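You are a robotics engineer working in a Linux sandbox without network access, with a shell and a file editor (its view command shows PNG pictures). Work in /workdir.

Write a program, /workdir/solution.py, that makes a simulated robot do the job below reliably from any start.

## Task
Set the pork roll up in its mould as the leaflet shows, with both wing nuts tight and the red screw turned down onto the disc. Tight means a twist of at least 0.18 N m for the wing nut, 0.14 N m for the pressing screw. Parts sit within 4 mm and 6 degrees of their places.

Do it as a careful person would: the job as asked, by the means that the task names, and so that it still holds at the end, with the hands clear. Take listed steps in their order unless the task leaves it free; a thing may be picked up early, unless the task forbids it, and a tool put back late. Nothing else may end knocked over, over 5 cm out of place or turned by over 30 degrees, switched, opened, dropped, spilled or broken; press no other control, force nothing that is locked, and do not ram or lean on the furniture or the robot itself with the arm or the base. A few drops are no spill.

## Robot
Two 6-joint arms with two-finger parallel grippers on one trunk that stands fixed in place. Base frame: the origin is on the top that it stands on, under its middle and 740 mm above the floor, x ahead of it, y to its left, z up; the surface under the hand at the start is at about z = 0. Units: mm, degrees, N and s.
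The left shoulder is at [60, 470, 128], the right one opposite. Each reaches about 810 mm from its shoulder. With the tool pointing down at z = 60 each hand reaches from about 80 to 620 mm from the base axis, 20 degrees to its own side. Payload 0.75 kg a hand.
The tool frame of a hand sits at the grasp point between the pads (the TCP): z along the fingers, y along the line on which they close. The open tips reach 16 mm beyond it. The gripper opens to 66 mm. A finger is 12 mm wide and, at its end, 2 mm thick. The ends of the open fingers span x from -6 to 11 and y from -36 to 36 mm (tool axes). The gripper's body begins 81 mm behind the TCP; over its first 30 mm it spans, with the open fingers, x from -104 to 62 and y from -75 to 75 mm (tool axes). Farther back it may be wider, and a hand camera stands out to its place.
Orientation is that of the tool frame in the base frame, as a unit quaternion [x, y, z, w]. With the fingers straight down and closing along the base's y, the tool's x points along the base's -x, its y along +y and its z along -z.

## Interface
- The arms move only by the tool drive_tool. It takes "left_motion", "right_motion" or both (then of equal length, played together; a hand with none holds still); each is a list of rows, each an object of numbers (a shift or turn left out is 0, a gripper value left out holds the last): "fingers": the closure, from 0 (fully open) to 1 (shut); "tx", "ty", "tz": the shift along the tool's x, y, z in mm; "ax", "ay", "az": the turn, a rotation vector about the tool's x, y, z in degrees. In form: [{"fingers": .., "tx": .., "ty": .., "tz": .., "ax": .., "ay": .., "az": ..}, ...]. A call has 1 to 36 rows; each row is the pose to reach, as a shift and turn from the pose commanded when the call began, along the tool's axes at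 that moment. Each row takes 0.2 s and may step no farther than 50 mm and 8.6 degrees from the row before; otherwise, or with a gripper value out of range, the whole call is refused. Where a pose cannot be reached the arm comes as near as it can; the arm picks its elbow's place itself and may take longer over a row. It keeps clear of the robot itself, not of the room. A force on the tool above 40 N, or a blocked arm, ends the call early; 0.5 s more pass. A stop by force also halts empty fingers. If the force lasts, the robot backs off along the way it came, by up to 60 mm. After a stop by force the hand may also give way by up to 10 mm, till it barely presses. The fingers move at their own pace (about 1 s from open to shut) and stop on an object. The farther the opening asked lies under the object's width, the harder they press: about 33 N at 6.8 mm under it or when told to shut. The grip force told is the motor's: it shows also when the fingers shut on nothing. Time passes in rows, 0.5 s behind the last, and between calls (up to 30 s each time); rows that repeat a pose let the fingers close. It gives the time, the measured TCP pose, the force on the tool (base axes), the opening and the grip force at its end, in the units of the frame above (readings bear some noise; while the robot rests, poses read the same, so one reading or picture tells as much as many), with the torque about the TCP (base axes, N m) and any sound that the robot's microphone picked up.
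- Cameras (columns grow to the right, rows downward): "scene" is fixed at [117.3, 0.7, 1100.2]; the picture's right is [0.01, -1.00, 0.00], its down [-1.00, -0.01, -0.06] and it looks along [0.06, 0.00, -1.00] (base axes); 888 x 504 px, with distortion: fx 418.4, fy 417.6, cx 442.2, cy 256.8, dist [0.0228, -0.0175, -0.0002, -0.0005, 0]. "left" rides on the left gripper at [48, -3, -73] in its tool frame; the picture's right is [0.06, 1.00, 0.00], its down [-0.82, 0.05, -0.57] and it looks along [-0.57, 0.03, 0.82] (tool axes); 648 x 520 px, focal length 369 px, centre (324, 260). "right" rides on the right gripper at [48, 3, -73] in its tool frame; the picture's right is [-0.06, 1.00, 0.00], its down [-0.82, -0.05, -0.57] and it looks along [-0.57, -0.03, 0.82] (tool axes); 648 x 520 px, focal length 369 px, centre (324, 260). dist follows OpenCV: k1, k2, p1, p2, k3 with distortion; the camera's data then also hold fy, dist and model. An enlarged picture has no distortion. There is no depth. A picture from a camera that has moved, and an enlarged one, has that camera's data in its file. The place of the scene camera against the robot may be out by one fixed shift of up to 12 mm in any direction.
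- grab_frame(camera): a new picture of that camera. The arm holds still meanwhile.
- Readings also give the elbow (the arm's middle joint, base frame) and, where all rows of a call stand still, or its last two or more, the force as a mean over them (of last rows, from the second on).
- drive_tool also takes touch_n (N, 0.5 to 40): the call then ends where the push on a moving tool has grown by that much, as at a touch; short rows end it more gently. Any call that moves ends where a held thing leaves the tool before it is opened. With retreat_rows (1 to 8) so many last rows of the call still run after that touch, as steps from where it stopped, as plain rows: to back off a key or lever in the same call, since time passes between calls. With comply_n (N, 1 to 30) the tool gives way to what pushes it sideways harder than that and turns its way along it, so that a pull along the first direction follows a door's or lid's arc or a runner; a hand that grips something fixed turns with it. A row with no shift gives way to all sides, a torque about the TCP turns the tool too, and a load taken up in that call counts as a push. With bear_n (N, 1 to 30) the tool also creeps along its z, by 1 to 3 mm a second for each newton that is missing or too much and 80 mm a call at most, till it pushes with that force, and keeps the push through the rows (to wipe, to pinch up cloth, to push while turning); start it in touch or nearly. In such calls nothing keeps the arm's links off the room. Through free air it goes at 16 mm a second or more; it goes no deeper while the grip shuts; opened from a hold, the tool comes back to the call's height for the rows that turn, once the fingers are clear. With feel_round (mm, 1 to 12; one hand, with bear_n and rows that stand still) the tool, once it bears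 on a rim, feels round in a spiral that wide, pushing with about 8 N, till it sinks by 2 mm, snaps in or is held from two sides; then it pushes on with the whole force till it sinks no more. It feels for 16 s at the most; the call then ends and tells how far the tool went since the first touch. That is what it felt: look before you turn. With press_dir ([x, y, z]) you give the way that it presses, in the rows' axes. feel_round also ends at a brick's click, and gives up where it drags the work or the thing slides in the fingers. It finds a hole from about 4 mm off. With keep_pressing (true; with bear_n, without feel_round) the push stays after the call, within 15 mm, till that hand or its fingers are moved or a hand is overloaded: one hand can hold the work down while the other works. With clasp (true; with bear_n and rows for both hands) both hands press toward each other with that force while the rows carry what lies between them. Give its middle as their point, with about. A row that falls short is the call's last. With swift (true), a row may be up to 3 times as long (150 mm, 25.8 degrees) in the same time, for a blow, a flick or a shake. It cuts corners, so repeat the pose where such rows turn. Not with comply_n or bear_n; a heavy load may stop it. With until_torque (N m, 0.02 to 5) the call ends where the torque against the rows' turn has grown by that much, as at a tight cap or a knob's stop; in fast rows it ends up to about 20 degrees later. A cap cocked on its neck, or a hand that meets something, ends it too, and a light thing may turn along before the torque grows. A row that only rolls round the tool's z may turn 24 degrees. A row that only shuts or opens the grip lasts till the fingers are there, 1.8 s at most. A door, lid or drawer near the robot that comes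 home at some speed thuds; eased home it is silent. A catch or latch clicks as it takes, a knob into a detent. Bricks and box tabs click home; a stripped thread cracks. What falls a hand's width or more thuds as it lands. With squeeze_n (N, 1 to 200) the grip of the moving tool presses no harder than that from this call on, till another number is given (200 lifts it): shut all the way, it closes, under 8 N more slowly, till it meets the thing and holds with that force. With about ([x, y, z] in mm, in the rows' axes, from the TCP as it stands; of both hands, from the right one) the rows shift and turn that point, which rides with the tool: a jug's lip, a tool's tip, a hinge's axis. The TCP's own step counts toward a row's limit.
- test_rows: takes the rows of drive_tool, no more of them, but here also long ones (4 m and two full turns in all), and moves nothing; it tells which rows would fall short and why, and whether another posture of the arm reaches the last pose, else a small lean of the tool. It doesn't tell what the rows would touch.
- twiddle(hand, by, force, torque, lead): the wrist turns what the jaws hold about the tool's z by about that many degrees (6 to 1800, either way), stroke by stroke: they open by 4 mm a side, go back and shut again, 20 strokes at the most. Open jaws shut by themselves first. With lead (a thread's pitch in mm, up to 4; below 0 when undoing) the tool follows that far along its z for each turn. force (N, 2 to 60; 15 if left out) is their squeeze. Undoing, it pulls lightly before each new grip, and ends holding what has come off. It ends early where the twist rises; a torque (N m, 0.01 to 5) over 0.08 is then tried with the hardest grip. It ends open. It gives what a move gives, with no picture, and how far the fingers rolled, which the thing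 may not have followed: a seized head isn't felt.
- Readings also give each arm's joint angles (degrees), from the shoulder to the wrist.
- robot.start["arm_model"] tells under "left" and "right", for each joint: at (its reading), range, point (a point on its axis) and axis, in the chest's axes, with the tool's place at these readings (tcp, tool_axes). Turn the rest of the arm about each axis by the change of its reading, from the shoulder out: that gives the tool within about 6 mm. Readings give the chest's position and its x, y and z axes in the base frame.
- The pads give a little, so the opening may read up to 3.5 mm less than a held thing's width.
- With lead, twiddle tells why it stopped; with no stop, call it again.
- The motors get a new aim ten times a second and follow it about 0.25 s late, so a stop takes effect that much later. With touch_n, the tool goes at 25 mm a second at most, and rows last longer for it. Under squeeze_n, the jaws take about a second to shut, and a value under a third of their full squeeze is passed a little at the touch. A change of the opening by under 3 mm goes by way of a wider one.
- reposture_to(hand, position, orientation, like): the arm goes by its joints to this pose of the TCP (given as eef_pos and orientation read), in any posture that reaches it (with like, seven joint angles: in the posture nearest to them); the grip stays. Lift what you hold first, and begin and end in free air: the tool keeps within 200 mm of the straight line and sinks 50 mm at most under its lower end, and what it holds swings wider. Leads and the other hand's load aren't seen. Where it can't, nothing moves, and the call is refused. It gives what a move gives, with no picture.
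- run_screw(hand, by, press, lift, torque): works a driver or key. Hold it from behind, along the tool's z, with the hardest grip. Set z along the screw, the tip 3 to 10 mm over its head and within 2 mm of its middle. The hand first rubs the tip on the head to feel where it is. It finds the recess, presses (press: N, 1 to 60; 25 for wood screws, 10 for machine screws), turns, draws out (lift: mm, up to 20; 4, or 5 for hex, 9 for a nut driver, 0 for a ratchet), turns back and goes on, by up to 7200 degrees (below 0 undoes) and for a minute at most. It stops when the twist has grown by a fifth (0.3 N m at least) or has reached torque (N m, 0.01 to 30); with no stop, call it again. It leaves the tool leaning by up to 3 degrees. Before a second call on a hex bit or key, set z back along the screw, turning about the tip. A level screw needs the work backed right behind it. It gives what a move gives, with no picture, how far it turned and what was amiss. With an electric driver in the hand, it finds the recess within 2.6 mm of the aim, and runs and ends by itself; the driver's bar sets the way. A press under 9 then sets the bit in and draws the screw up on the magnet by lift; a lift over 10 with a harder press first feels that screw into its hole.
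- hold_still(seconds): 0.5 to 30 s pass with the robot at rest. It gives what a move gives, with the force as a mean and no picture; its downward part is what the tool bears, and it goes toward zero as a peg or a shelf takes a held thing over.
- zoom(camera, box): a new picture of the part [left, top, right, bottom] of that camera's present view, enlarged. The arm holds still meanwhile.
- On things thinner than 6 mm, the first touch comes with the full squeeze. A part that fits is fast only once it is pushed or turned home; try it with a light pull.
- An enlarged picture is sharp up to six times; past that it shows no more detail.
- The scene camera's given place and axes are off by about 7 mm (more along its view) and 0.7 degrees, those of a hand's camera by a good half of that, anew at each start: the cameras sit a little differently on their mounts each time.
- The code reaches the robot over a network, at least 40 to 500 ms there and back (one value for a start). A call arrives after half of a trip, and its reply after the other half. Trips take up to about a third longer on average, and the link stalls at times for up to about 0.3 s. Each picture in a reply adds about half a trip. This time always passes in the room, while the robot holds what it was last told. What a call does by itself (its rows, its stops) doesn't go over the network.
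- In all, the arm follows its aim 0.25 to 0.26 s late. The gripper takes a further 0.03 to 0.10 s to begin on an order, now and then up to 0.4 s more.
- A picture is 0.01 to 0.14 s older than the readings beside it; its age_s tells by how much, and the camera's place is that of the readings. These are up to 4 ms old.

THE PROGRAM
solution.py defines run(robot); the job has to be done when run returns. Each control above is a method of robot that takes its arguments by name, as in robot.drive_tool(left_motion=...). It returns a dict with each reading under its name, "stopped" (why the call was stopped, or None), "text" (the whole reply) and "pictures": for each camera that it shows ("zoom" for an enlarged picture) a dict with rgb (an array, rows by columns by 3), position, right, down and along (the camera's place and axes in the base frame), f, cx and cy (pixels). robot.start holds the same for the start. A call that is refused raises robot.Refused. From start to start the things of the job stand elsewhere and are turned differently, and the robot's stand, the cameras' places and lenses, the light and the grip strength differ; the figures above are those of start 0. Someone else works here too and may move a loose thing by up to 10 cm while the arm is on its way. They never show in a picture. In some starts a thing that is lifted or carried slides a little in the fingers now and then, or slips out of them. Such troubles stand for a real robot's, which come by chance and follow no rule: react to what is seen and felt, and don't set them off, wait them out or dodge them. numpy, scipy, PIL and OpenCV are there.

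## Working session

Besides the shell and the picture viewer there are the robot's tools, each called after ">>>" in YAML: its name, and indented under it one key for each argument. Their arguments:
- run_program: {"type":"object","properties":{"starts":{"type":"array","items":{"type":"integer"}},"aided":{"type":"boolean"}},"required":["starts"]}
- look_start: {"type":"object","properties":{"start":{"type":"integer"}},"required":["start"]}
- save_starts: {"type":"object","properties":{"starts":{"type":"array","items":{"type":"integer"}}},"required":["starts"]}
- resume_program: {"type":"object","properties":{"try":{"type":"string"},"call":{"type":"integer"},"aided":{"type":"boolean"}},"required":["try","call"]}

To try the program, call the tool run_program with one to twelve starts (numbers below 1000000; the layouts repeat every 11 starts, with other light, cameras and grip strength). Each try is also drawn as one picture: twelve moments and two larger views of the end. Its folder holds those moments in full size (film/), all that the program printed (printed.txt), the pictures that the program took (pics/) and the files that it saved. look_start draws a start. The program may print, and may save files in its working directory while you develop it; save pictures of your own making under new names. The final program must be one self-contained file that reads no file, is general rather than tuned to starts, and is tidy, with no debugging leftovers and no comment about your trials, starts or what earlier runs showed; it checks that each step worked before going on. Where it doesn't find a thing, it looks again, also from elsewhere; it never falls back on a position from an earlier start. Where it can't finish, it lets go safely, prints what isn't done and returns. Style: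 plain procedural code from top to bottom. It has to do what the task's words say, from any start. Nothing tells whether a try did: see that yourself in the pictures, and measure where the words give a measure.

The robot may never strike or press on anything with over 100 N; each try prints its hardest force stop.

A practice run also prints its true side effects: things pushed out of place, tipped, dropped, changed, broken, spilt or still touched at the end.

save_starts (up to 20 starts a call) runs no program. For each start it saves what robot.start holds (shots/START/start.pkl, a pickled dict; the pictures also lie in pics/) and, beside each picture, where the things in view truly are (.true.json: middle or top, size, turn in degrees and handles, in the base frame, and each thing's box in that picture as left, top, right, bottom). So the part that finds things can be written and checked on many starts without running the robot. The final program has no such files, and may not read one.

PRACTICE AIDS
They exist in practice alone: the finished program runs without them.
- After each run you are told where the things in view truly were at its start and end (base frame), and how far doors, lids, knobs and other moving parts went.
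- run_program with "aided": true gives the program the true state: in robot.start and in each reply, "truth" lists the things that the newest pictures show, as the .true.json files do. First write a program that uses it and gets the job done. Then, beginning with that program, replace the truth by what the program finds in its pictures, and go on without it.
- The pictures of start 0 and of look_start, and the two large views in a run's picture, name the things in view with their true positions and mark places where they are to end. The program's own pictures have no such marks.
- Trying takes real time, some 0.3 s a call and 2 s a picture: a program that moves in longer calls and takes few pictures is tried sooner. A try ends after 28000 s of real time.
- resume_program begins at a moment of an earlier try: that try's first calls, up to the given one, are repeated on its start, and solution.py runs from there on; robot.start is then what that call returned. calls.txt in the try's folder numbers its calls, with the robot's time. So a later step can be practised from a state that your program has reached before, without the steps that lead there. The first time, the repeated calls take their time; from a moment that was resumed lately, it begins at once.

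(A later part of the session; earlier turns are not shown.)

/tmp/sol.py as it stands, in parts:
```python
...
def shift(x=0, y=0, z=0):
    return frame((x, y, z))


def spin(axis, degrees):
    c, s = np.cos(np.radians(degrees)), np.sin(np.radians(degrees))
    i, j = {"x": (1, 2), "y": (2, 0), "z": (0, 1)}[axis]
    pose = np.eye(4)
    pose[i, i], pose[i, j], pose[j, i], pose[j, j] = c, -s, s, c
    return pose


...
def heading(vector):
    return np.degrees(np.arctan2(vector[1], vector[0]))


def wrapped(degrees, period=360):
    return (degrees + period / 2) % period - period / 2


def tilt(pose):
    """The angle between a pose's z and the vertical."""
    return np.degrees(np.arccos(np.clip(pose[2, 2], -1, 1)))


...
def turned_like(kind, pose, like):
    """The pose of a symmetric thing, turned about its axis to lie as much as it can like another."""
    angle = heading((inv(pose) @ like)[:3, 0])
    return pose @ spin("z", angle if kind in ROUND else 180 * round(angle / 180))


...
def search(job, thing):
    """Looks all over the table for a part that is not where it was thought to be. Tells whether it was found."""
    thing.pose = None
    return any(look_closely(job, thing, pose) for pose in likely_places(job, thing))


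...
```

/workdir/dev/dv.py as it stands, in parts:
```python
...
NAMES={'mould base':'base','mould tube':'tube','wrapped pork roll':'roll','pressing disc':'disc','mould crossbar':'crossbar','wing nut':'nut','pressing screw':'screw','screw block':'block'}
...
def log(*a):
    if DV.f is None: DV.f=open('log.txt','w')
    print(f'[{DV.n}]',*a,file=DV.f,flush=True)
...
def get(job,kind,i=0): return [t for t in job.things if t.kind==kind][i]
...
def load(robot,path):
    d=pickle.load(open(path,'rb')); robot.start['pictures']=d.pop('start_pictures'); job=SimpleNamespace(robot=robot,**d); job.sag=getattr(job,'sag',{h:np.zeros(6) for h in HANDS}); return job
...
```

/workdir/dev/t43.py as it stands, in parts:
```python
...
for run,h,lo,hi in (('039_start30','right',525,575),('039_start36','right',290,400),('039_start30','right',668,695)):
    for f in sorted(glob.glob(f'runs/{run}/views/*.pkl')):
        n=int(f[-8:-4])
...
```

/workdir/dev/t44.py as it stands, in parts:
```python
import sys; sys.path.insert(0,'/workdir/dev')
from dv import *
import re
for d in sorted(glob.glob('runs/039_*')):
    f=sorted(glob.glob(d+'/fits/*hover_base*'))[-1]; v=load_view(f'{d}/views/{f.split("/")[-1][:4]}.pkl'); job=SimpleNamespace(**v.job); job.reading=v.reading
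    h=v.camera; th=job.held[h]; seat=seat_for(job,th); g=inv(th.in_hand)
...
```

```bash
cd /workdir; python3 dev/sumlog.py runs/042_start4{0,1,2,3,4,5}; grep SHORT runs/042*/log.txt
```

```text
== runs/042_start40
[86] in hand (kept 0.20) roll view 86 share 0.83 140 moved [-0.29 0.01 3.1 -0.17 0.74 -0. ] at [240.6 41.35 132.86] tilt 1.05
[118] in hand (kept 0.67) disc view 118 share 0.75 170 moved [-1.25 -0.11 -0.64 -0.15 3.21 -0. ] at [331.38 459.55 26.42] tilt 3.71
[143] shut left pos [ 116.91 -100.24 19.91] off [ 1.22 -2.78 0.75] [-0.2 -0.64 0.05] F [ 1.4 -11.3 6.8] T [ 0.33 -0.07 -0.03] open 27.6 21.5 q6 2.5
[153] lowered left pos [241.78 32.43 185.55] off [ 1.07 -1.43 7.78] [-0.37 -1.29 0.18] F [ 1.6 -2. 13.2] T [ 0.38 0.02 -0.03] open 27.6 21.3 q6 -23.2
[162] lowered left pos [241.94 34.57 185.74] off [ 0.8 -0.61 7.94] [-0.64 -1.2 0.21] F [ 1.5 -1.2 14.5] T [ 0.35 0.16 -0.06] open 27.6 20.8 q6 -23.6
[172] lowered left pos [243.14 35.63 185.57] off [0.64 0.31 8.08] [-0.56 -0.98 0.06] F [ 0.7 0.6 16.3] T [ 0.41 0.1 -0.01] open 27.6 21.5 q6 -23.8
[360] twist 0.262 [0.29, 0.27, 0.27, 0.26, 0.22] steps 11
[548] twist 0.250 [0.26, 0.27, 0.26, 0.23, 0.23] steps 11
[676] twist 0.260 [0.25, 0.27, 0.29, 0.24, 0.25] steps 1
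[682] DONE done7 clock 1188.9 real 1326
== runs/042_start41
[108] in hand (kept 0.70) disc view 108 share 0.69 167 moved [ 0.05 0. -0.03 0.05 0.01 0. ] at [179.13 354.85 25.79] tilt 0.39
[110] in hand (kept 0.60) disc view 110 share 0.81 166 moved [-0.29 0.01 2.99 -0.08 0.35 0. ] at [240.87 43.3 137.53] tilt 0.79
[137] TROUBLE the crossbar is not in the fingers
[138] STOP drive_tool stopped in row 1 (right hand): the held thing left the tool; the commanded pose is now the measured one
[188] measure nut view 188 share 0.00 68 moved [-0. 0. 0. 0. 0. 0.] at [316.7 -90.2 -0.01] tilt 0.00
[195] TROUBLE no hand can bring the nut to its place
[206] TROUBLE no hand can bring the nut to its place
[215] TROUBLE no hand can bring the nut to its place
[224] TROUBLE no hand can bring the nut to its place
[233] TROUBLE no hand can bring the nut to its place
== runs/042_start42
[113] in hand (kept 0.61) disc view 113 share 0.69 157 moved [-1.96 -0.07 0.28 -0.14 6.41 0.01] at [216.3 328.35 24.24] tilt 7.11
[115] in hand (kept 0.52) disc view 115 share 0.77 172 moved [ 1.46 0.1 0.31 0.27 -5.64 0.01] at [239.71 37.73 141.98] tilt 5.81
[328] twist 0.262 [0.3, 0.26, 0.23, 0.28, 0.24] steps 8
[364] pulled 4 right pos [241.48 -12.71 188.34] off [0.29 0.21 3.2 ] [0. 0.16 0.02] F [-0.8 0.8 -2.6] T [-0.05 -0.06 -0.02] open 17.1 23.2 q6 161.4
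[365] pulled 6 right pos [241.97 -10.94 192.11] off [0.79 1.98 6.98] [-0.16 0.49 0.05] F [-4.1 -9.2 -4. ] T [ 0.16 -0.03 0.02] open 17.1 23.3 q6 161.4
[375] pulled 4 right pos [239.15 -16.89 187.31] off [-0.14 -1.77 3.8 ] [ 0.08 -0.41 0.21] F [ -2.5 -5.6 -15.9] T [ 0.24 -0.06 -0.05] open 16.7 23.6 q6 161.7
[379] in hand (kept 0.09) nut view 379 share 0.47 73 moved [ 1.72 0.27 7.51 0.01 -0.58 4.01] at [240.91 -14.95 167.41] tilt 1.48
[387] lowered right pos [240.64 -15.74 188.74] off [-0.01 -0.22 4.58] [0.5 1.07 0.11] F [ 3. 10.8 13.9] T [-0.17 0.06 0.04] open 15.7 23.0 q6 -169.2
[390] in hand (kept 0.11) nut view 390 share 0.55 78 moved [ 0.66 -0.73 2.35 0.03 -0.03 -22.38] at [241.71 -19.41 171.86] tilt 1.11
[528] twist 0.258 [0.32, 0.27, 0.24, 0.23, 0.23] steps 8
[653] twist 0.224 [0.24, 0.21, 0.23, 0.21, 0.23] steps 1
[659] DONE done7 clock 1248.3 real 1367
== runs/042_start43
[84] STOP drive_tool stopped in row 28 (left hand): the held thing left the tool; the commanded pose is now the measured one
[84] SOUND heard thud
[84] TROUBLE the left hand was stopped on its way: stopped in row 28 (left hand): the held thing left the tool; the commanded pose is now the measured one
[175] in hand (kept 0.68) disc view 175 share 0.64 169 moved [-0.15 -0.03 -0.26 -0. 0.7 0. ] at [311.55 424.32 25.25] tilt 1.33
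[264] in hand (kept 0.33) nut view 264 share 0.81 79 moved [ 0.06 0.16 0.19 0.34 -0.72 13.14] at [240.71 100.44 188.82] tilt 1.10
[399] twist 0.246 [0.26, 0.26, 0.26, 0.23, 0.22] steps 10
[579] twist 0.276 [0.33, 0.26, 0.25, 0.3, 0.24] steps 14
[605] in hand (kept 0.22) screw view 605 share 0.81 59 moved [ 1.2 -0.02 1.59 0.08 1.62 0.36] at [242.11 42.59 158.86] tilt 2.33
[696] twist 0.222 [0.23, 0.23, 0.25, 0.2, 0.2] steps 1
[703] DONE done7 clock 1413.1 real 1482
== runs/042_start44
[110] in hand (kept 0.67) disc view 110 share 0.66 161 moved [ 0.01 0.03 -0.07 0.07 0.03 0. ] at [248.28 298.49 23.25] tilt 0.70
[171] in hand (kept 0.43) nut view 171 share 0.68 74 moved [ 0.22 -0.17 0.05 -0.03 0. -4.12] at [111.23 89.06 16.93] tilt 1.13
[331] twist 0.254 [0.3, 0.27, 0.25, 0.24, 0.21] steps 9
[360] pulled 4 right pos [240.65 -18.71 183.61] off [ 0.19 -1. 2.21] [ 0.32 -0.49 0.25] F [ -2.9 -6.9 -16.6] T [ 0.18 -0.19 0.02] open 17.0 21.0 q6 160.7
[511] twist 0.260 [0.27, 0.28, 0.27, 0.25, 0.23] steps 12
[531] in hand (kept 0.24) screw view 531 share 0.86 71 moved [0.02 0.29 3.82 0.13 0.59 0.33] at [240.68 37.02 169.37] tilt 0.68
[643] twist 0.244 [0.28, 0.25, 0.23, 0.24, 0.22] steps 2
[650] DONE done7 clock 1314.9 real 1320
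== runs/042_start45
[94] sits roll view 94 share 0.63 46 moved [ 0.24 0.59 -0.06 -0.03 -0. 30.68] at [233.43 43.53 14.94] tilt 0.03
[304] twist 0.256 [0.29, 0.26, 0.27, 0.23, 0.23] steps 10
[486] twist 0.270 [0.31, 0.28, 0.27, 0.26, 0.23] steps 10
[597] twist 0.212 [0.18, 0.23, 0.2, 0.26, 0.19] steps 1
[604] DONE done7 clock 1222.6 real 1319
```

```bash
cd /workdir; python3 dev/sumlog.py runs/042_start4{6,7,8,9} runs/042_start5*
```

```text
== runs/042_start46
[61] STOP drive_tool stopped in row 23 (left hand): the held thing left the tool; the commanded pose is now the measured one
[61] SOUND heard thud
[61] TROUBLE the left hand was stopped on its way: stopped in row 23 (left hand): the held thing left the tool; the commanded pose is now the measured one
[124] STOP drive_tool stopped in row 8 (left hand): the held thing left the tool; the commanded pose is now the measured one
[124] TROUBLE the left hand was stopped on its way: stopped in row 8 (left hand): the held thing left the tool; the commanded pose is now the measured one
[222] lowered right pos [234.87 45.74 185.19] off [0.34 1.5 7.81] [ 0.5 -1.43 -0.11] F [ 3.7 10.2 7.5] T [-0.33 0.19 0.01] open 27.9 33.5 q6 -19.0
[436] twist 0.282 [0.33, 0.29, 0.27, 0.27, 0.25] steps 12
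[443] sits nut view 443 share 0.49 55 moved [ -2.49 -0.33 0.03 0.01 0.03 165.24] at [233.94 101.71 157.03] tilt 0.02
[610] twist 0.272 [0.3, 0.32, 0.27, 0.26, 0.21] steps 10
[635] in hand (kept 0.16) screw view 635 share 0.93 72 moved [ 0.1 -0.11 5.15 0.03 1.03 0.5 ] at [235. 43.29 157.36] tilt 1.82
[735] twist 0.232 [0.23, 0.25, 0.22, 0.24, 0.22] steps 1
[742] DONE done7 clock 1353.5 real 1519
== runs/042_start47
[61] in hand (kept 0.38) tube view 61 share 0.63 270 moved [-1.18 -0.36 0.18 -0.3 0.21 -0. ] at [129.39 140.52 -0.03] tilt 0.80
[63] in hand (kept 0.57) tube view 63 share 0.60 270 moved [ 0.54 -0.21 0.45 0.54 0.04 -0. ] at [127.41 142.96 22.77] tilt 0.83
[65] in hand (kept 0.61) tube view 65 share 0.64 271 moved [ 0.56 -0.19 0.35 0.34 0.66 -0. ] at [239.12 44.81 35.95] tilt 1.00
[125] STOP drive_tool stopped in row 17 (left hand): the held thing left the tool; the commanded pose is now the measured one
[125] TROUBLE the left hand was stopped on its way: stopped in row 17 (left hand): the held thing left the tool; the commanded pose is now the measured one
[161] in hand (kept 0.70) disc view 161 share 0.69 175 moved [-0.02 0.01 -0.01 0.04 0.09 -0. ] at [341.71 175.48 21.71] tilt 1.04
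[199] lowered right pos [239.33 44.93 186.79] off [0.16 4.55 7.52] [ 0.22 -1.22 -0.1 ] F [2.3 3.5 8.6] T [-0.39 0.12 0.04] open 27.6 30.5 q6 -24.7
[211] lowered right pos [238.88 42.07 186.81] off [-0.16 2.09 7.2 ] [ 0.18 -1.04 -0.08] F [ 0.7 1.8 11.7] T [-0.4 0.06 0.05] open 27.6 30.2 q6 -25.0
[218] lowered right pos [241.64 41.77 187. ] off [1.64 2.05 7.38] [ 0.45 -0.83 -0.09] F [ 1.8 3.1 10.6] T [-0.39 0.14 0.05] open 27.6 29.7 q6 -25.6
[226] lowered right pos [238.84 44.08 186.78] off [1.07 4.3 7.17] [ 0.24 -1.77 0.17] F [ 2.9 4. 11.4] T [-0.37 0.07 0.1 ] open 27.6 29.4 q6 -25.6
[234] lowered right pos [241.83 44.7 186.86] off [2.59 3.54 7.28] [ 0.45 -1.49 -0.04] F [1.5 2.9 9.9] T [-0.35 0.13 0.06] open 27.6 29.7 q6 -26.5
[243] lowered right pos [238.97 39.56 186.22] off [0.04 1.53 6.62] [ 0.16 -0.97 0.19] F [-1.3 -4.6 8.7] T [-0.35 0.03 0.05] open 27.6 29.9 q6 -27.3
[244] TROUBLE the crossbar does not go into its place
[253] in hand (kept 0.11) crossbar view 253 share 1.00 119 moved [ 1.34 -0. 3.41 -0.02 -1.43 0.12] at [234.64 42.03 164.93] tilt 0.33
[253] hover base view 253 share 0.58 65 moved [-0.04 -0.06 -0.97 0.04 -0.08 0.06] at [237.48 42.71 -0.97] tilt 0.08
[286] in hand (kept 0.37) nut view 286 share 0.86 83 moved [ 0.07 0.19 0.28 -0. -0.23 7.49] at [108.86 90.61 14.8 ] tilt 0.77
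[456] twist 0.248 [0.27, 0.27, 0.24, 0.24, 0.22] steps 11
[483] in hand (kept 0.59) nut view 483 share 0.80 87 moved [ 0.04 -0.18 0.15 -0.12 -0.08 -3.92] at [233.64 -10.44 175.02] tilt 0.75
[641] twist 0.248 [0.28, 0.25, 0.27, 0.2, 0.24] steps 11
[783] twist 0.212 [0.25, 0.2, 0.21, 0.18, 0.22] steps 1
[790] DONE done7 clock 1378.2 real 1503
== runs/042_start48
[55] in hand (kept 0.74) tube view 55 share 0.60 262 moved [-0.23 -0.07 0.86 -0.2 0.77 0. ] at [345.3 160.43 -0.63] tilt 0.56
[181] pulled 4 right pos [ 239.06 -117.3 181.86] off [-0.02 -0.85 1.68] [-0.06 -0.32 0.25] F [ -0.4 -2.1 -15.2] T [ 0.23 -0.05 0. ] open 17.0 29.6 q6 166.6
[308] twist 0.262 [0.3, 0.28, 0.28, 0.22, 0.23] steps 10
[496] twist 0.260 [0.29, 0.27, 0.26, 0.23, 0.25] steps 12
[509] measure screw view 509 share 0.65 69 moved [ 0.45 -0.01 -0.02 0. -0. 0.25] at [ 316.44 -451.01 7.92] tilt 0.00
[608] twist 0.254 [0.28, 0.24, 0.25, 0.22, 0.28] steps 1
[615] DONE done7 clock 1099.5 real 1198
== runs/042_start49
[150] lowered right pos [233.93 41.92 184.39] off [1.19 0.11 8.32] [ 0.72 -1.55 0.06] F [ 6.6 14. 7. ] T [-0.34 0.02 0.01] open 27.7 33.0 q6 -17.7
[349] twist 0.254 [0.31, 0.27, 0.24, 0.26, 0.19] steps 10
[541] twist 0.246 [0.28, 0.25, 0.26, 0.22, 0.22] steps 13
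[672] twist 0.208 [0.23, 0.2, 0.2, 0.23, 0.18] steps 1
[679] DONE done7 clock 1332.3 real 1425
== runs/042_start50
[94] sits roll view 94 share 0.59 49 moved [ 1.62 -1.03 0.18 -0.04 0.14 15.46] at [231.93 43.23 15.18] tilt 0.15
[133] hover base view 133 share 0.86 71 moved [ 0.71 -2.14 -0.35 0.7 -0.03 -0.16] at [232.79 44.99 -0.33] tilt 0.70
[308] twist 0.264 [0.35, 0.27, 0.25, 0.24, 0.21] steps 11
[349] pulled 4 left pos [232.47 101.67 184.29] off [-0.64 0.87 2.14] [ 0.11 -0.3 0.15] F [ 0.8 -0.9 -12.5] T [-0.02 -0.17 -0.08] open 16.9 22.8 q6 -161.7
[492] twist 0.252 [0.3, 0.27, 0.24, 0.24, 0.21] steps 12
[615] twist 0.258 [0.25, 0.26, 0.25, 0.29, 0.24] steps 2
[621] DONE done7 clock 1174.5 real 1304
== runs/042_start51
[95] sits roll view 95 share 0.63 46 moved [ 0.53 0.63 0.03 0.14 0.03 -44.98] at [233.42 42.97 15.03] tilt 0.13
[107] in hand (kept 0.68) disc view 107 share 0.65 158 moved [ 0.09 -0. 0.02 0.01 -0.05 0. ] at [314.11 464.61 24.64] tilt 0.45
[326] twist 0.258 [0.31, 0.3, 0.26, 0.22, 0.2] steps 10
[493] twist 0.260 [0.28, 0.28, 0.28, 0.24, 0.22] steps 10
[601] twist 0.246 [0.24, 0.27, 0.24, 0.27, 0.21] steps 1
[607] DONE done7 clock 1128.0 real 1265
```

```bash
cd /workdir; sed -n '/^\[125\]/,/^\[196\]/p' runs/042_start41/log.txt | sed 's/  */ /g' | cut -c1-200; cat dev/creep.py; python3 dev/creep.py runs/042_start51 runs/042_start49 | cut -c1-250
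```

```text
import sys,re,numpy as np
np.set_printoptions(precision=1,suppress=True)
for d in sys.argv[1:]:
    print('==',d); acc=np.zeros(3); out=[]; tag=''
    for l in open(d+'/log.txt'):
        m=re.search(r'mould moved \[([^\]]*)\] (\S+)',l)
        if m: v=[float(x) for x in m[1].split()]; acc+=(v[0],v[1],float(m[2]))
        if 'DONE' in l: out.append(str(acc)); acc=np.zeros(3)
    print(' '.join(out))
== runs/042_start51
[-0.3  0.5  0.1] [-0.2 -0.2  0. ] [0.4 0.7 0.1] [-0.2 -1.2  0. ] [ 3.8  3.3 -3.3] [ 1.8 -3.3 -1.8] [-0.8  1.7 -0.1]
== runs/042_start49
[-0.1  0.4  0.2] [-0.2  0.2 -0. ] [ 0.  -0.2  0. ] [ 0.3 -0.6  0. ] [-0.   2.5  0.7] [ 3.2 -5.2 -3.5] [-0.7  0.8  0. ]
```

View /workdir/runs/042_start41/film.png

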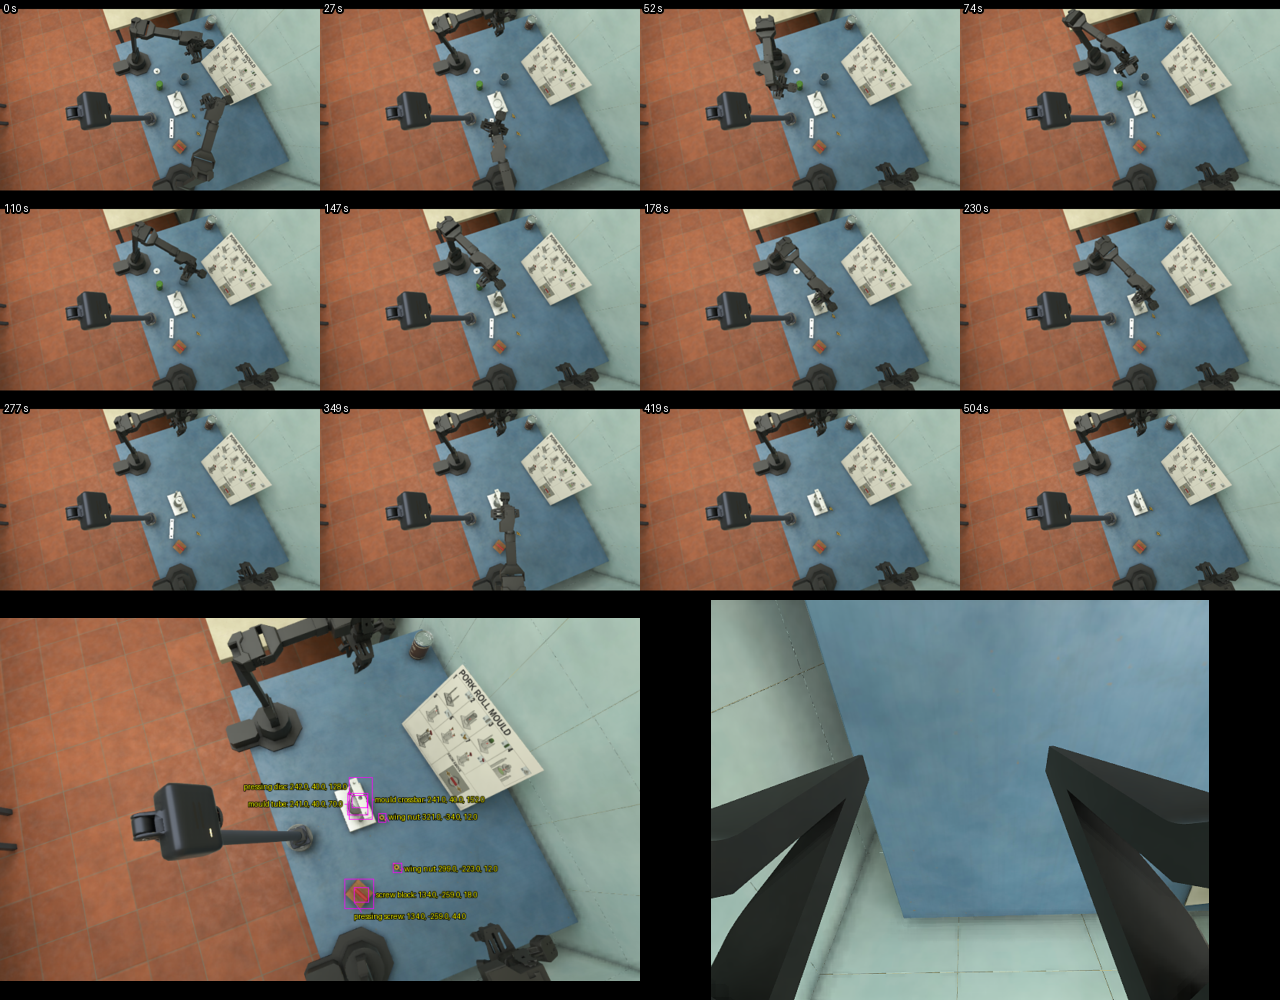

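```bash
cd /workdir; awk -F'[][]' '$2>=122 && $2<=196' runs/042_start41/log.txt | sed 's/  */ /g' | cut -c1-200
```

```text
[122] mould base view 122 share 0.83 446 moved [-0.65 0.1 0.65 -0.01 0.13 0.07] at [238.69 43.44 0.65] tilt 0.13
[122] mould moved [0.13 0.3 0. ] 0.07
[122] fine base view 122 share 0.93 260 moved [-0.17 -0.01 0.96 0.01 0.04 0.01] at [238.71 43.26 0.96] tilt 0.05
[122] mould moved [-0.04 0.05 0. ] 0.01
[122] sits disc view 122 share 0.92 105 moved [ 0.45 0.29 0.06 -0.07 0.16 14.79] at [240.02 42.66 115.06] tilt 0.17
[122] DONE done3 clock 233.5 real 376
[122] plan crossbar right 3 lean 8 None
[122] way left 18 60 2 1
[124] way right 18 60 4 3
[126] measure crossbar view 126 share 1.00 127 moved [ 0.13 -0.5 0.12 -0. 0. 0.18] at [ 129.31 -116.73 0.06] tilt 0.00
[130] measure crossbar view 130 share 0.98 131 moved [ 0.09 0.11 0.07 -0. 0.01 0.01] at [ 129.24 -116.6 0.13] tilt 0.01
[135] shut right pos [ 129.95 -115.23 19.77] off [ 0.29 0.35 -0.31] [ 0.32 -0.26 -0.19] F [-1.9 -2.4 3.1] T [ 0.31 -0.01 0.04] open 27.8 33.4 q6 16.0
[136] in hand (kept 0.81) crossbar view 136 share 0.98 132 moved [ 0.19 0.13 -0.09 0.06 0.37 0.12] at [ 129.31 -116.79 0.19] tilt 0.40
[137] TROUBLE the crossbar is not in the fingers
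[138] STOP drive_tool stopped in row 1 (right hand): the held thing left the tool; the commanded pose is now the measured one
[140] way right 18 60 4 3
[142] way left 18 60 2 1
[144] mould base view 144 share 0.83 444 moved [-0.12 -0.47 0.61 -0.01 0.09 -0.13] at [238.21 43.25 0.61] tilt 0.09
[144] mould moved [-0.44 -0.11 0. ] -0.13
[144] fine base view 144 share 0.94 260 moved [-0.07 -0.02 0.97 0.03 0. -0.01] at [238.22 43.1 0.97] tilt 0.03
[144] mould moved [-0.09 0.06 0. ] -0.01
[144] way left 18 60 2 1
[151] spot crossbar 1.56 1.00 n176 128,-120 t0 | 0.99 0.53 n176 120,-138 t0 | 0.83 0.47 n176 104,-173 t0
[151] spot crossbar 1.86 1.00 n176 128,-120 t0 | 1.16 0.53 n176 120,-139 t0 | 1.12 0.51 n176 136,-102 t0
[152] way right 18 60 4 3
[154] spot crossbar 1.90 1.00 n176 128,-120 t0 | 1.21 0.56 n143 118,-142 t0 | 1.12 0.47 n176 139,-95 t0
[154] close crossbar view 154 share 1.00 176 moved [ 0. 0. 0. -0. -0. 0.] at [ 128.36 -120.59 -0.04] tilt 0.01
[154] plan crossbar right 4 lean 8 None
[155] way right 18 60 2 1
[157] measure crossbar view 157 share 0.99 151 moved [-0.07 -0.15 -0.03 -0. 0.01 -0.06] at [ 128.46 -120.71 -0.07] tilt 0.01
[161] measure crossbar view 161 share 1.00 135 moved [-0.06 0.07 -0.01 -0. 0.01 0.05] at [ 128.38 -120.73 -0.08] tilt 0.02
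[166] shut right pos [ 130.83 -116.66 17.67] off [ 0.18 -1.09 -1.26] [0.15 0.47 0.13] F [-1. -4. -0.4] T [0.08 0.07 0. ] open 27.7 32.6 q6 11.9
[167] in hand (kept 0.77) crossbar view 167 share 0.98 132 moved [-0.41 0.15 0.16 0.03 -0.36 -0.05] at [ 128.94 -120.7 -0.25] tilt 0.23
[169] in hand (kept 0.94) crossbar view 169 share 0.94 132 moved [-0.02 -0.03 0.06 0.03 -0.2 0.04] at [ 129.19 -122.38 21.65] tilt 0.71
[169] way right 18 60 4 38
[171] in hand (kept 0.83) crossbar view 171 share 0.92 132 moved [-0.07 -0.12 0.64 0.01 -0.78 -0.09] at [224.02 42.73 165.73] tilt 2.92
[171] hover base view 171 share 0.82 118 moved [ 0.7 1.03 0.33 0.13 -0. -0.14] at [239.55 42.4 0.34] tilt 0.13
[171] mould moved [ 1.04 -0.69 0. ] -0.14
[177] settled right pos [238.81 37.84 188.57] off [-0.36 0.07 1.07] [ 0.01 0.06 -0.07] F [ 0.8 2.3 -5.8] T [ 0. 0.01 -0.04] open 27.7 32.8 q6 160.2
[178] lowered right pos [239.1 38.38 174.67] off [-0.06 0.61 -1.83] [ 0. 0.23 -0.05] F [ 4.7 14.9 -0.8] T [-0.16 0.08 0.01] open 27.7 32.3 q6 160.1
[179] lowered right pos [239.73 37.88 164.66] off [ 0.56 0.11 -0.84] [-0.17 0.55 0.12] F [ 5.3 14.7 0.4] T [-0.22 0.12 -0.02] open 27.7 33.4 q6 160.0
[183] way right 18 60 3 2
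[185] mould base view 185 share 0.88 441 moved [ 0.13 -0.99 0.34 -0.15 0.09 0.16] at [238.2 42.26 0.34] tilt 0.17
[185] mould moved [-0.59 -0.36 0. ] 0.16
[185] fine base view 185 share 0.95 204 moved [-0.16 -0.36 0.64 -0.06 0.08 -0.09] at [238.23 42.2 0.64] tilt 0.10
[185] mould moved [-0.21 -0.04 0. ] -0.09
[185] sits crossbar view 185 share 0.98 149 moved [-0.11 0.96 0.18 0.2 -0.22 -0.12] at [239.34 42.11 147.18] tilt 0.30
[185] DONE done4 clock 348.6 real 508
[185] plan nut right 2 lean 0 [110. 90.]
[186] way right 18 60 3 2
[188] measure nut view 188 share 0.00 68 moved [-0. 0. 0. 0. 0. 0.] at [316.7 -90.2 -0.01] tilt 0.00
[188] way right 18 60 3 2
[192] spot nut 1.77 0.89 n37 320,-31 t0 | 1.38 0.58 n19 315,-32 t89
[193] way right 18 60 3 8
[195] spot nut 1.44 0.88 n58 320,-31 t0 | 0.96 0.36 n47 324,-35 t90
[195] close nut view 195 share 0.88 58 moved [0. 0. 0. 0. 0. 0.] at [320.23 -31.36 -0. ] tilt 0.00
[195] TROUBLE no hand can bring the nut to its place
```

```bash
cd /workdir; awk -F'[][]' '$2>=134 && $2<=190' runs/042_start40/log.txt | sed 's/  */ /g' | cut -c1-200 | grep -v "way "; echo; awk -F'[][]' '$2>=182 && $2<=265' runs/042_start47/log.txt | sed 's/  */ /g' | cut -c1-200| grep -v "way "
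```

```text
[134] measure crossbar view 134 share 0.98 124 moved [ 0.24 -1.2 0.02 0. 0. 0.04] at [115.19 -93.98 -0.09] tilt 0.00
[137] measure crossbar view 137 share 0.96 126 moved [ 0.11 0.01 -0.06 -0. -0. -0.25] at [115.22 -94.09 -0.15] tilt 0.00
[143] shut left pos [ 116.91 -100.24 19.91] off [ 1.22 -2.78 0.75] [-0.2 -0.64 0.05] F [ 1.4 -11.3 6.8] T [ 0.33 -0.07 -0.03] open 27.6 21.5 q6 2.5
[144] in hand (kept 0.65) crossbar view 144 share 0.95 119 moved [-0.18 -0.2 0.4 0.02 0.37 -0.13] at [115.96 -94.35 -0.56] tilt 0.32
[146] in hand (kept 0.82) crossbar view 146 share 0.91 119 moved [-0.07 0.03 -0.19 -0.03 -0.28 -0.09] at [115.72 -91.19 16.9 ] tilt 0.51
[148] in hand (kept 0.86) crossbar view 148 share 0.92 119 moved [ 0.63 -0.19 -0.47 -0.02 0.05 -0.04] at [240.1 41.67 167. ] tilt 1.95
[148] hover base view 148 share 0.87 90 moved [ 1.22 1.13 -2.55 -0.47 -0.03 -0.15] at [239.03 40.45 -2.55] tilt 0.47
[148] mould moved [ 1.12 -1.22 0. ] -0.15
[152] settled left pos [240.99 34.55 189.39] off [0.28 0.7 0.63] [-0.13 -0.08 0.18] F [-2.1 3.4 -5.3] T [-0.08 0.05 0.02] open 27.6 21.1 q6 -23.0
[153] lowered left pos [241.78 32.43 185.55] off [ 1.07 -1.43 7.78] [-0.37 -1.29 0.18] F [ 1.6 -2. 13.2] T [ 0.38 0.02 -0.03] open 27.6 21.3 q6 -23.2
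[156] in hand (kept 0.72) crossbar view 156 share 0.94 119 moved [-0.15 0.06 -0.03 0.04 1.38 -0.03] at [241.34 42.07 177.18] tilt 2.11
[156] hover base view 156 share 0.86 77 moved [-0.85 0.5 -0.18 -0.59 0.05 -0.1 ] at [239.18 41.56 -0.17] tilt 0.59
[156] mould moved [0.51 0.85 0. ] -0.10
[161] settled left pos [240.81 35.44 188.89] off [-0.33 0.26 0.1 ] [0.17 0.1 0.1 ] F [-2. 4.5 -3.7] T [-0.11 -0.06 0.02] open 27.6 21.4 q6 -23.6
[162] lowered left pos [241.94 34.57 185.74] off [ 0.8 -0.61 7.94] [-0.64 -1.2 0.21] F [ 1.5 -1.2 14.5] T [ 0.35 0.16 -0.06] open 27.6 20.8 q6 -23.6
[165] in hand (kept 0.78) crossbar view 165 share 0.91 119 moved [ 0.18 -0.02 -0.38 -0.02 1.26 0.04] at [240.9 42.98 176.62] tilt 1.53
[165] hover base view 165 share 0.81 79 moved [-0.05 0.13 -0.06 -0.57 0.02 0.01] at [239.36 41.5 -0.05] tilt 0.57
[165] mould moved [0.13 0.04 0. ] 0.01
[171] settled left pos [243.24 35.16 189.56] off [ 0.74 -0.16 1.07] [-0.24 -0.16 0.05] F [ 0.5 -0.1 0.4] T [0.15 0.2 0.01] open 27.6 20.6 q6 -23.7
[172] lowered left pos [243.14 35.63 185.57] off [0.64 0.31 8.08] [-0.56 -0.98 0.06] F [ 0.7 0.6 16.3] T [ 0.41 0.1 -0.01] open 27.6 21.5 q6 -23.8
[175] in hand (kept 0.82) crossbar view 175 share 0.91 119 moved [ 0.03 0.01 -0.09 0.01 1.08 -0.02] at [242.31 43.07 176.77] tilt 1.40
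[175] hover base view 175 share 0.78 83 moved [-0.15 -0.15 -0.14 -0.58 0.04 0.1 ] at [239.19 41.73 -0.13] tilt 0.58
[175] mould moved [-0.15 0.15 0. ] 0.10
[182] settled left pos [240.44 35.23 188.01] off [ 0.5 -0.46 -0.43] [-0.23 -0.07 0.03] F [ 4.9 -11.2 0.1] T [0.16 0.17 0.04] open 27.6 21.1 q6 -23.5
[183] lowered left pos [239.99 35.5 175.6 ] off [ 0.05 -0.2 -1.84] [-0.3 -0.15 0.16] F [ 0.7 -3.9 -0.3] T [ 0.21 0.05 -0.03] open 27.6 21.2 q6 -23.7
[184] lowered left pos [239.94 35.83 167.33] off [-0. 0.14 0.89] [ 0.04 -0.47 -0.02] F [ 0.5 -0.8 2.2] T [ 0.36 -0.01 -0.02] open 27.6 21.3 q6 -23.8
[189] mould base view 189 share 0.83 444 moved [-0.55 -0.99 1.5 -0.53 0.05 0.1 ] at [239.88 42.15 1.5 ] tilt 0.53
[189] mould moved [0.39 0.43 0. ] 0.10
[189] fine base view 189 share 0.93 203 moved [ 0.3 -1.28 1.27 0.06 0.03 0.17] at [239.98 41.72 1.27] tilt 0.07
[189] mould moved [-1.44 -0.37 0. ] 0.17
[189] sits crossbar view 189 share 0.99 153 moved [ 0.16 0.74 0.56 0.13 0.1 -0.17] at [240.56 41.5 147.56] tilt 0.16
[189] DONE done4 clock 336.5 real 481
[189] plan nut right 19 lean 0 None

[185] shut right pos [ 83.71 -59.93 20.77] off [0.63 0.14 0.1 ] [ 0.29 -0.54 -0.38] F [ 0.2 -2.4 3.2] T [ 0.28 0.16 -0.04] open 27.6 30.2 q6 6.6
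[186] in hand (kept 0.81) crossbar view 186 share 1.00 123 moved [-0.42 0.22 0.22 -0. 0.19 0.11] at [ 83.96 -56.55 -0.48] tilt 0.51
[188] in hand (kept 0.99) crossbar view 188 share 1.00 123 moved [-0.15 -0. 0.16 -0.03 -0.34 -0.03] at [ 83.38 -59.95 18.54] tilt 0.09
[190] in hand (kept 0.98) crossbar view 190 share 1.00 123 moved [-0.23 -0. 0.4 -0.08 -0.35 -0.01] at [236.15 40.5 176.7 ] tilt 0.31
[190] hover base view 190 share 0.89 38 moved [-0.66 1.8 0.03 -0.16 0.02 0.28] at [238.45 43.7 0.03] tilt 0.17
[190] mould moved [1.8 0.67 0. ] 0.28
[198] settled right pos [239.92 39.32 189.84] off [ 0.75 -1.06 -0.43] [0.15 0.18 0.12] F [-1.4 -4.5 -4.9] T [-0.09 0.09 0.03] open 27.6 29.9 q6 -24.1
[199] lowered right pos [239.33 44.93 186.79] off [0.16 4.55 7.52] [ 0.22 -1.22 -0.1 ] F [2.3 3.5 8.6] T [-0.39 0.12 0.04] open 27.6 30.5 q6 -24.7
[202] in hand (kept 0.74) crossbar view 202 share 1.00 122 moved [-0.14 -0.01 0.48 -0.07 1.02 -0.03] at [237.04 43.62 176.63] tilt 1.40
[202] hover base view 202 share 0.80 45 moved [-0.15 -0.1 0.01 -0.09 -0.01 0.02] at [238.55 43.77 0.01] tilt 0.09
[202] mould moved [-0.1 0.15 0. ] 0.02
[210] settled right pos [239.2 41.13 190.3 ] off [ 0.15 1.15 -0.31] [ 0.1 -0.2 -0.36] F [-2. -5.9 -4. ] T [-0.16 0.13 0.05] open 27.6 29.8 q6 -24.9
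[211] lowered right pos [238.88 42.07 186.81] off [-0.16 2.09 7.2 ] [ 0.18 -1.04 -0.08] F [ 0.7 1.8 11.7] T [-0.4 0.06 0.05] open 27.6 30.2 q6 -25.0
[214] in hand (kept 0.84) crossbar view 214 share 1.00 122 moved [-0. 0. 0.04 -0.03 0.78 -0.02] at [236.89 41.33 175.27] tilt 1.23
[214] hover base view 214 share 0.80 44 moved [ 0.06 -0.25 -0.01 -0.18 0.02 0.14] at [238.04 43.79 -0.01] tilt 0.18
[214] mould moved [-0.25 -0.06 0. ] 0.14
[217] settled right pos [240.03 40.15 191.21] off [0.03 0.43 0.6 ] [ 0.1 -0.01 -0.07] F [ 1.3 3.5 -4.2] T [-0.14 0.03 -0.01] open 27.6 30.4 q6 -25.3
[218] lowered right pos [241.64 41.77 187. ] off [1.64 2.05 7.38] [ 0.45 -0.83 -0.09] F [ 1.8 3.1 10.6] T [-0.39 0.14 0.05] open 27.6 29.7 q6 -25.6
[221] in hand (kept 0.90) crossbar view 221 share 0.99 122 moved [ 0.02 -0. 0.01 -0.02 0.46 0.01] at [236.54 42.38 172.87] tilt 1.15
[221] hover base view 221 share 0.80 44 moved [-0.15 0.18 -0.01 -0.06 -0. -0.07] at [238.56 43.88 -0.01] tilt 0.06
[221] mould moved [0.18 0.16 0. ] -0.07
[225] settled right pos [237.68 38.95 191.4 ] off [-0.1 -0.84 0.79] [ 0.07 0.12 -0.03] F [-3.5 -8.7 -5.6] T [ 0.13 -0.12 -0.03] open 27.6 30.5 q6 -25.0
[226] lowered right pos [238.84 44.08 186.78] off [1.07 4.3 7.17] [ 0.24 -1.77 0.17] F [ 2.9 4. 11.4] T [-0.37 0.07 0.1 ] open 27.6 29.4 q6 -25.6
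[229] in hand (kept 0.66) crossbar view 229 share 0.99 123 moved [ 0.04 0. 0.04 -0.06 1.46 0.08] at [236.32 42.11 173.95] tilt 1.95
[229] hover base view 229 share 0.81 37 moved [-0.49 0.29 0.09 -0.05 0.01 -0.09] at [238.9 44.42 0.09] tilt 0.05
[229] mould moved [0.29 0.5 0. ] -0.09
[233] settled right pos [238.6 41.47 191.18] off [-0.64 0.31 0.59] [-0.08 -0.34 -0.06] F [-2.4 -4.6 -4.5] T [-0.02 -0.01 0. ] open 27.6 29.7 q6 -25.9
[234] lowered right pos [241.83 44.7 186.86] off [2.59 3.54 7.28] [ 0.45 -1.49 -0.04] F [1.5 2.9 9.9] T [-0.35 0.13 0.06] open 27.6 29.7 q6 -26.5
[237] in hand (kept 0.76) crossbar view 237 share 1.00 123 moved [ 0.04 -0. 0.07 -0.04 1.2 0.06] at [236.27 43.55 169.86] tilt 2.12
[237] hover base view 237 share 0.79 39 moved [ 0.46 -0.31 -0.13 -0.09 -0.02 0.08] at [238.46 43.86 -0.13] tilt 0.09
[237] mould moved [-0.31 -0.46 0. ] 0.08
[242] settled right pos [238.99 38.82 190.4 ] off [ 0.07 0.79 -0.2 ] [-0. -0.25 -0.06] F [ 1. -0.1 -1.2] T [-0.15 -0.04 0.02] open 27.6 29.8 q6 -27.0
[243] lowered right pos [238.97 39.56 186.22] off [0.04 1.53 6.62] [ 0.16 -0.97 0.19] F [-1.3 -4.6 8.7] T [-0.35 0.03 0.05] open 27.6 29.9 q6 -27.3
[244] TROUBLE the crossbar does not go into its place
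[250] mould base view 250 share 0.80 446 moved [ 0.38 -1.24 -0.14 0.16 -0.02 -0.29] at [237.49 43.54 -0.14] tilt 0.16
[250] mould moved [-1.65 -0.33 0. ] -0.29
[250] fine base view 250 share 0.92 256 moved [ 0.36 0.35 0.58 0. 0.13 -0.03] at [237.42 43.24 0.58] tilt 0.13
[250] mould moved [ 0.35 -0.71 0. ] -0.03
[253] in hand (kept 0.11) crossbar view 253 share 1.00 119 moved [ 1.34 -0. 3.41 -0.02 -1.43 0.12] at [234.64 42.03 164.93] tilt 0.33
[253] hover base view 253 share 0.58 65 moved [-0.04 -0.06 -0.97 0.04 -0.08 0.06] at [237.48 42.71 -0.97] tilt 0.08
[253] mould moved [-0.06 0.04 0. ] 0.06
[259] settled right pos [237.57 38.75 193.64] off [ 0.06 0.47 -0.69] [-0.07 -0.14 0.33] F [ 3.1 7.8 -1.8] T [ 0.09 -0.16 0. ] open 27.6 29.7 q6 -25.3
[260] lowered right pos [238.63 37.76 180.52] off [ 1.12 -0.52 -2.81] [0.02 0.12 0.29] F [0.7 0.4 0.7] T [-0.19 0.01 0.05] open 27.6 29.6 q6 -25.8
[261] lowered right pos [238.69 38.73 171.52] off [ 1.17 0.45 -0.81] [ 0.15 -0.14 0.4 ] F [0. 0.1 5.1] T [-0.27 0.03 0.07] open 27.6 30.2 q6 -26.2
```

```bash
cd /workdir; cat > dev/t45.py <<'EOF'
import sys; sys.path.insert(0,'/workdir/dev')
from dv import *
import re
kind=sys.argv[1]
for d in sorted(glob.glob('runs/039_*')+glob.glob('runs/042_*')):
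    V=sorted(glob.glob(d+'/views/*.pkl')); L=open(d+'/log.txt').read()
    for f in sorted(glob.glob(d+'/fits/*hover_base*')):
        n=f.split('/')[-1][:4]
        if not glob.glob(f'{d}/fits/{n}_in_{kind}*'): continue
        i=V.index(f'{d}/views/{n}.pkl'); v=SimpleNamespace(**pickle.load(open(V[i],'rb'))); w=SimpleNamespace(**pickle.load(open(V[i+1],'rb')))
        k=[j for j,t in enumerate(v.job['things']) if t is v.job['held'][v.camera]][0]
        th=w.job['things'][k]; base=w.job['base'].pose
        est=inv(base)@v.tool@th.in_hand@shift(z={'crossbar':5,'nut':12,'screw':36}[kind])
        tb=[t for t in v.truth if t['name']=='mould base']; tt=[t for t in v.truth if NAMES.get(t['name'])==kind and t['centre'][2]>150]
        if not tb or not tt: print(d[-2:],n,'no truth',[t['name'] for t in v.truth]); continue
        tb=tb[0]; B=turned_like('base',shift(*tb['centre'][:2])@spin('z',tb['yaw']),base); tt=max(tt,key=lambda t:t['centre'][2])
        tru=inv(B)@shift(*tt['centre'])@spin('z',tt['yaw'])
        nxt=L.split(f'[{int(n)}] hover')[1]; low=re.search(r'lowered.*?off \[([^\]]*)\]',nxt); st=re.search(r'settled.*?off \[([^\]]*)\]',nxt)
        R=base[:3,:3]
        print(d[-2:],n,v.camera[0],'lean %3d'%round((180-tilt(v.tool))*np.sign(v.tool[2,0])),'cam yaw %4d'%heading(v.tool[:,0]),'err',(R@(est-tru)[:3,3]).round(1),'yaw %.1f'%wrapped(heading(est[:,0])-heading(tru[:,0]),180),'| settled',st[1],'| lowered',low[1])
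EOF
python3 dev/t45.py crossbar
```

```text
30 0137 r lean  -7 cam yaw  -91 err [ 1.9 -0.5 -0.3] yaw -0.1 | settled  0.91 -1.63  2.7  | lowered  1.4   0.32 -5.27
31 0160 r lean  -7 cam yaw  -89 err [ 0.3  0.3 -0.7] yaw -0.3 | settled -0.05 -0.    2.31 | lowered  0.27 -0.27 -7.53
32 0148 r lean  -7 cam yaw  -88 err [-0.  -0.3 -0.2] yaw -0.3 | settled -0.06 -0.24  0.48 | lowered  0.6  -0.16 -2.8 
33 0142 r lean  -6 cam yaw  -89 err [ 0.4  0.  -1.1] yaw 0.0 | settled  0.17  0.71 -0.5  | lowered -0.09 -0.18  1.61
34 0167 r lean  -6 cam yaw  -90 err [-0.2 -0.3 -1.3] yaw -0.2 | settled  0.28 -0.91  0.39 | lowered  0.24 -0.63 -6.99
35 0134 r lean  -7 cam yaw  -90 err [-1.4  0.3  0. ] yaw 0.0 | settled  0.05  0.4  -1.05 | lowered -0.17 -0.07 -8.85
36 0203 l lean   8 cam yaw   89 err [-0.8 -0.1  0.1] yaw 0.4 | settled -0.32 -0.27  0.06 | lowered -1.01  0.79 -2.29
37 0164 r lean   0 cam yaw  -89 err [ 0.5  0.5 -0.2] yaw 0.4 | settled -0.47 -0.42 -0.54 | lowered 1.12 0.39 1.28
40 0148 l lean   2 cam yaw   89 err [-1.3  1.  -0. ] yaw -0.0 | settled 0.28 0.7  0.63 | lowered  1.07 -1.43  7.78
40 0156 l lean   1 cam yaw   89 err [-1.6 -0.5  0.2] yaw 0.1 | settled -0.33  0.26  0.1  | lowered  0.8  -0.61  7.94
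40 0165 l lean  -1 cam yaw   89 err [-1.1 -0.6  0.6] yaw -0.2 | settled  0.74 -0.16  1.07 | lowered 0.64 0.31 8.08
40 0175 l lean  -2 cam yaw   89 err [-1.6 -0.6 -0.2] yaw -0.0 | settled  0.5  -0.46 -0.43 | lowered  0.05 -0.2  -1.84
41 0171 r lean   6 cam yaw   92 err [-0.2 -0.3 -1.3] yaw -0.1 | settled -0.36  0.07  1.07 | lowered -0.06  0.61 -1.83
42 0141 r lean  -8 cam yaw  -89 err [-1.3 -0.2 -0.5] yaw 0.0 | settled -1.12  0.62  0.66 | lowered -0.47 -0.23 -8.25
43 0206 r lean  -6 cam yaw  -90 err [-0.1 -0.9 -0.6] yaw -0.2 | settled  2.24  0.35 -0.61 | lowered  0.16 -0.32 -1.96
44 0139 r lean  -7 cam yaw  -90 err [-0.9 -0.7 -0. ] yaw -0.0 | settled -0.53 -0.56  1.09 | lowered  0.07 -0.28 -6.3 
45 0129 r lean  -6 cam yaw  -89 err [ 0.4 -0.1 -1.3] yaw 0.1 | settled  0.27 -0.49  1.2  | lowered  0.7   0.79 -5.2 
46 0213 r lean  -8 cam yaw  -89 err [ 0.9 -0.6 -0.1] yaw 0.5 | settled -1.11 -0.32 -2.44 | lowered 0.34 1.5  7.81
46 0225 r lean  -8 cam yaw  -89 err [ 0.   0.4 -0.4] yaw -0.2 | settled -0.25  0.4   0.11 | lowered -0.39 -0.47 -7.06
47 0190 r lean -22 cam yaw  -89 err [-0.8 -1.5 -1. ] yaw -0.7 | settled  0.75 -1.06 -0.43 | lowered 0.16 4.55 7.52
47 0202 r lean -22 cam yaw  -89 err [-0.8 -1.  -0.4] yaw -0.9 | settled  0.15  1.15 -0.31 | lowered -0.16  2.09  7.2 
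47 0214 r lean -23 cam yaw  -89 err [-0.7 -1.3 -0.7] yaw -1.1 | settled 0.03 0.43 0.6  | lowered 1.64 2.05 7.38
47 0221 r lean -23 cam yaw  -88 err [-1.2 -1.4 -1.1] yaw -0.8 | settled -0.1  -0.84  0.79 | lowered 1.07 4.3  7.17
47 0229 r lean -24 cam yaw  -89 err [-0.8 -1.1 -1. ] yaw 0.1 | settled -0.64  0.31  0.59 | lowered 2.59 3.54 7.28
47 0237 r lean -25 cam yaw  -89 err [-1.5 -1.2 -1.1] yaw 0.0 | settled  0.07  0.79 -0.2  | lowered 0.04 1.53 6.62
47 0253 r lean -26 cam yaw  -89 err [ 0.3  0.1 -1.1] yaw -0.1 | settled  0.06  0.47 -0.69 | lowered  1.12 -0.52 -2.81
48 0150 r lean   0 cam yaw  -89 err [-0.1  0.2 -1.2] yaw 0.3 | settled -0.5  -0.04 -0.09 | lowered  0.11 -0.26 -0.09
49 0141 r lean  -7 cam yaw  -88 err [-1.4 -0.2  0.6] yaw -0.2 | settled  1.57  0.67 -2.02 | lowered 1.19 0.11 8.32
49 0153 r lean  -7 cam yaw  -88 err [-1.9  2.1 -1.2] yaw 0.2 | settled -0.29  0.53 -0.82 | lowered -0.82  3.04 -0.64
50 0133 r lean  -8 cam yaw  -89 err [ 2.5  0.3 -0.6] yaw 0.6 | settled -0.02  0.62 -1.04 | lowered  1.01 -0.26  0.95
51 0132 r lean  -7 cam yaw  -88 err [-0.2  0.7 -0.9] yaw 0.5 | settled  1.21  0.52 -0.37 | lowered -0.12  0.8  -5.04
```

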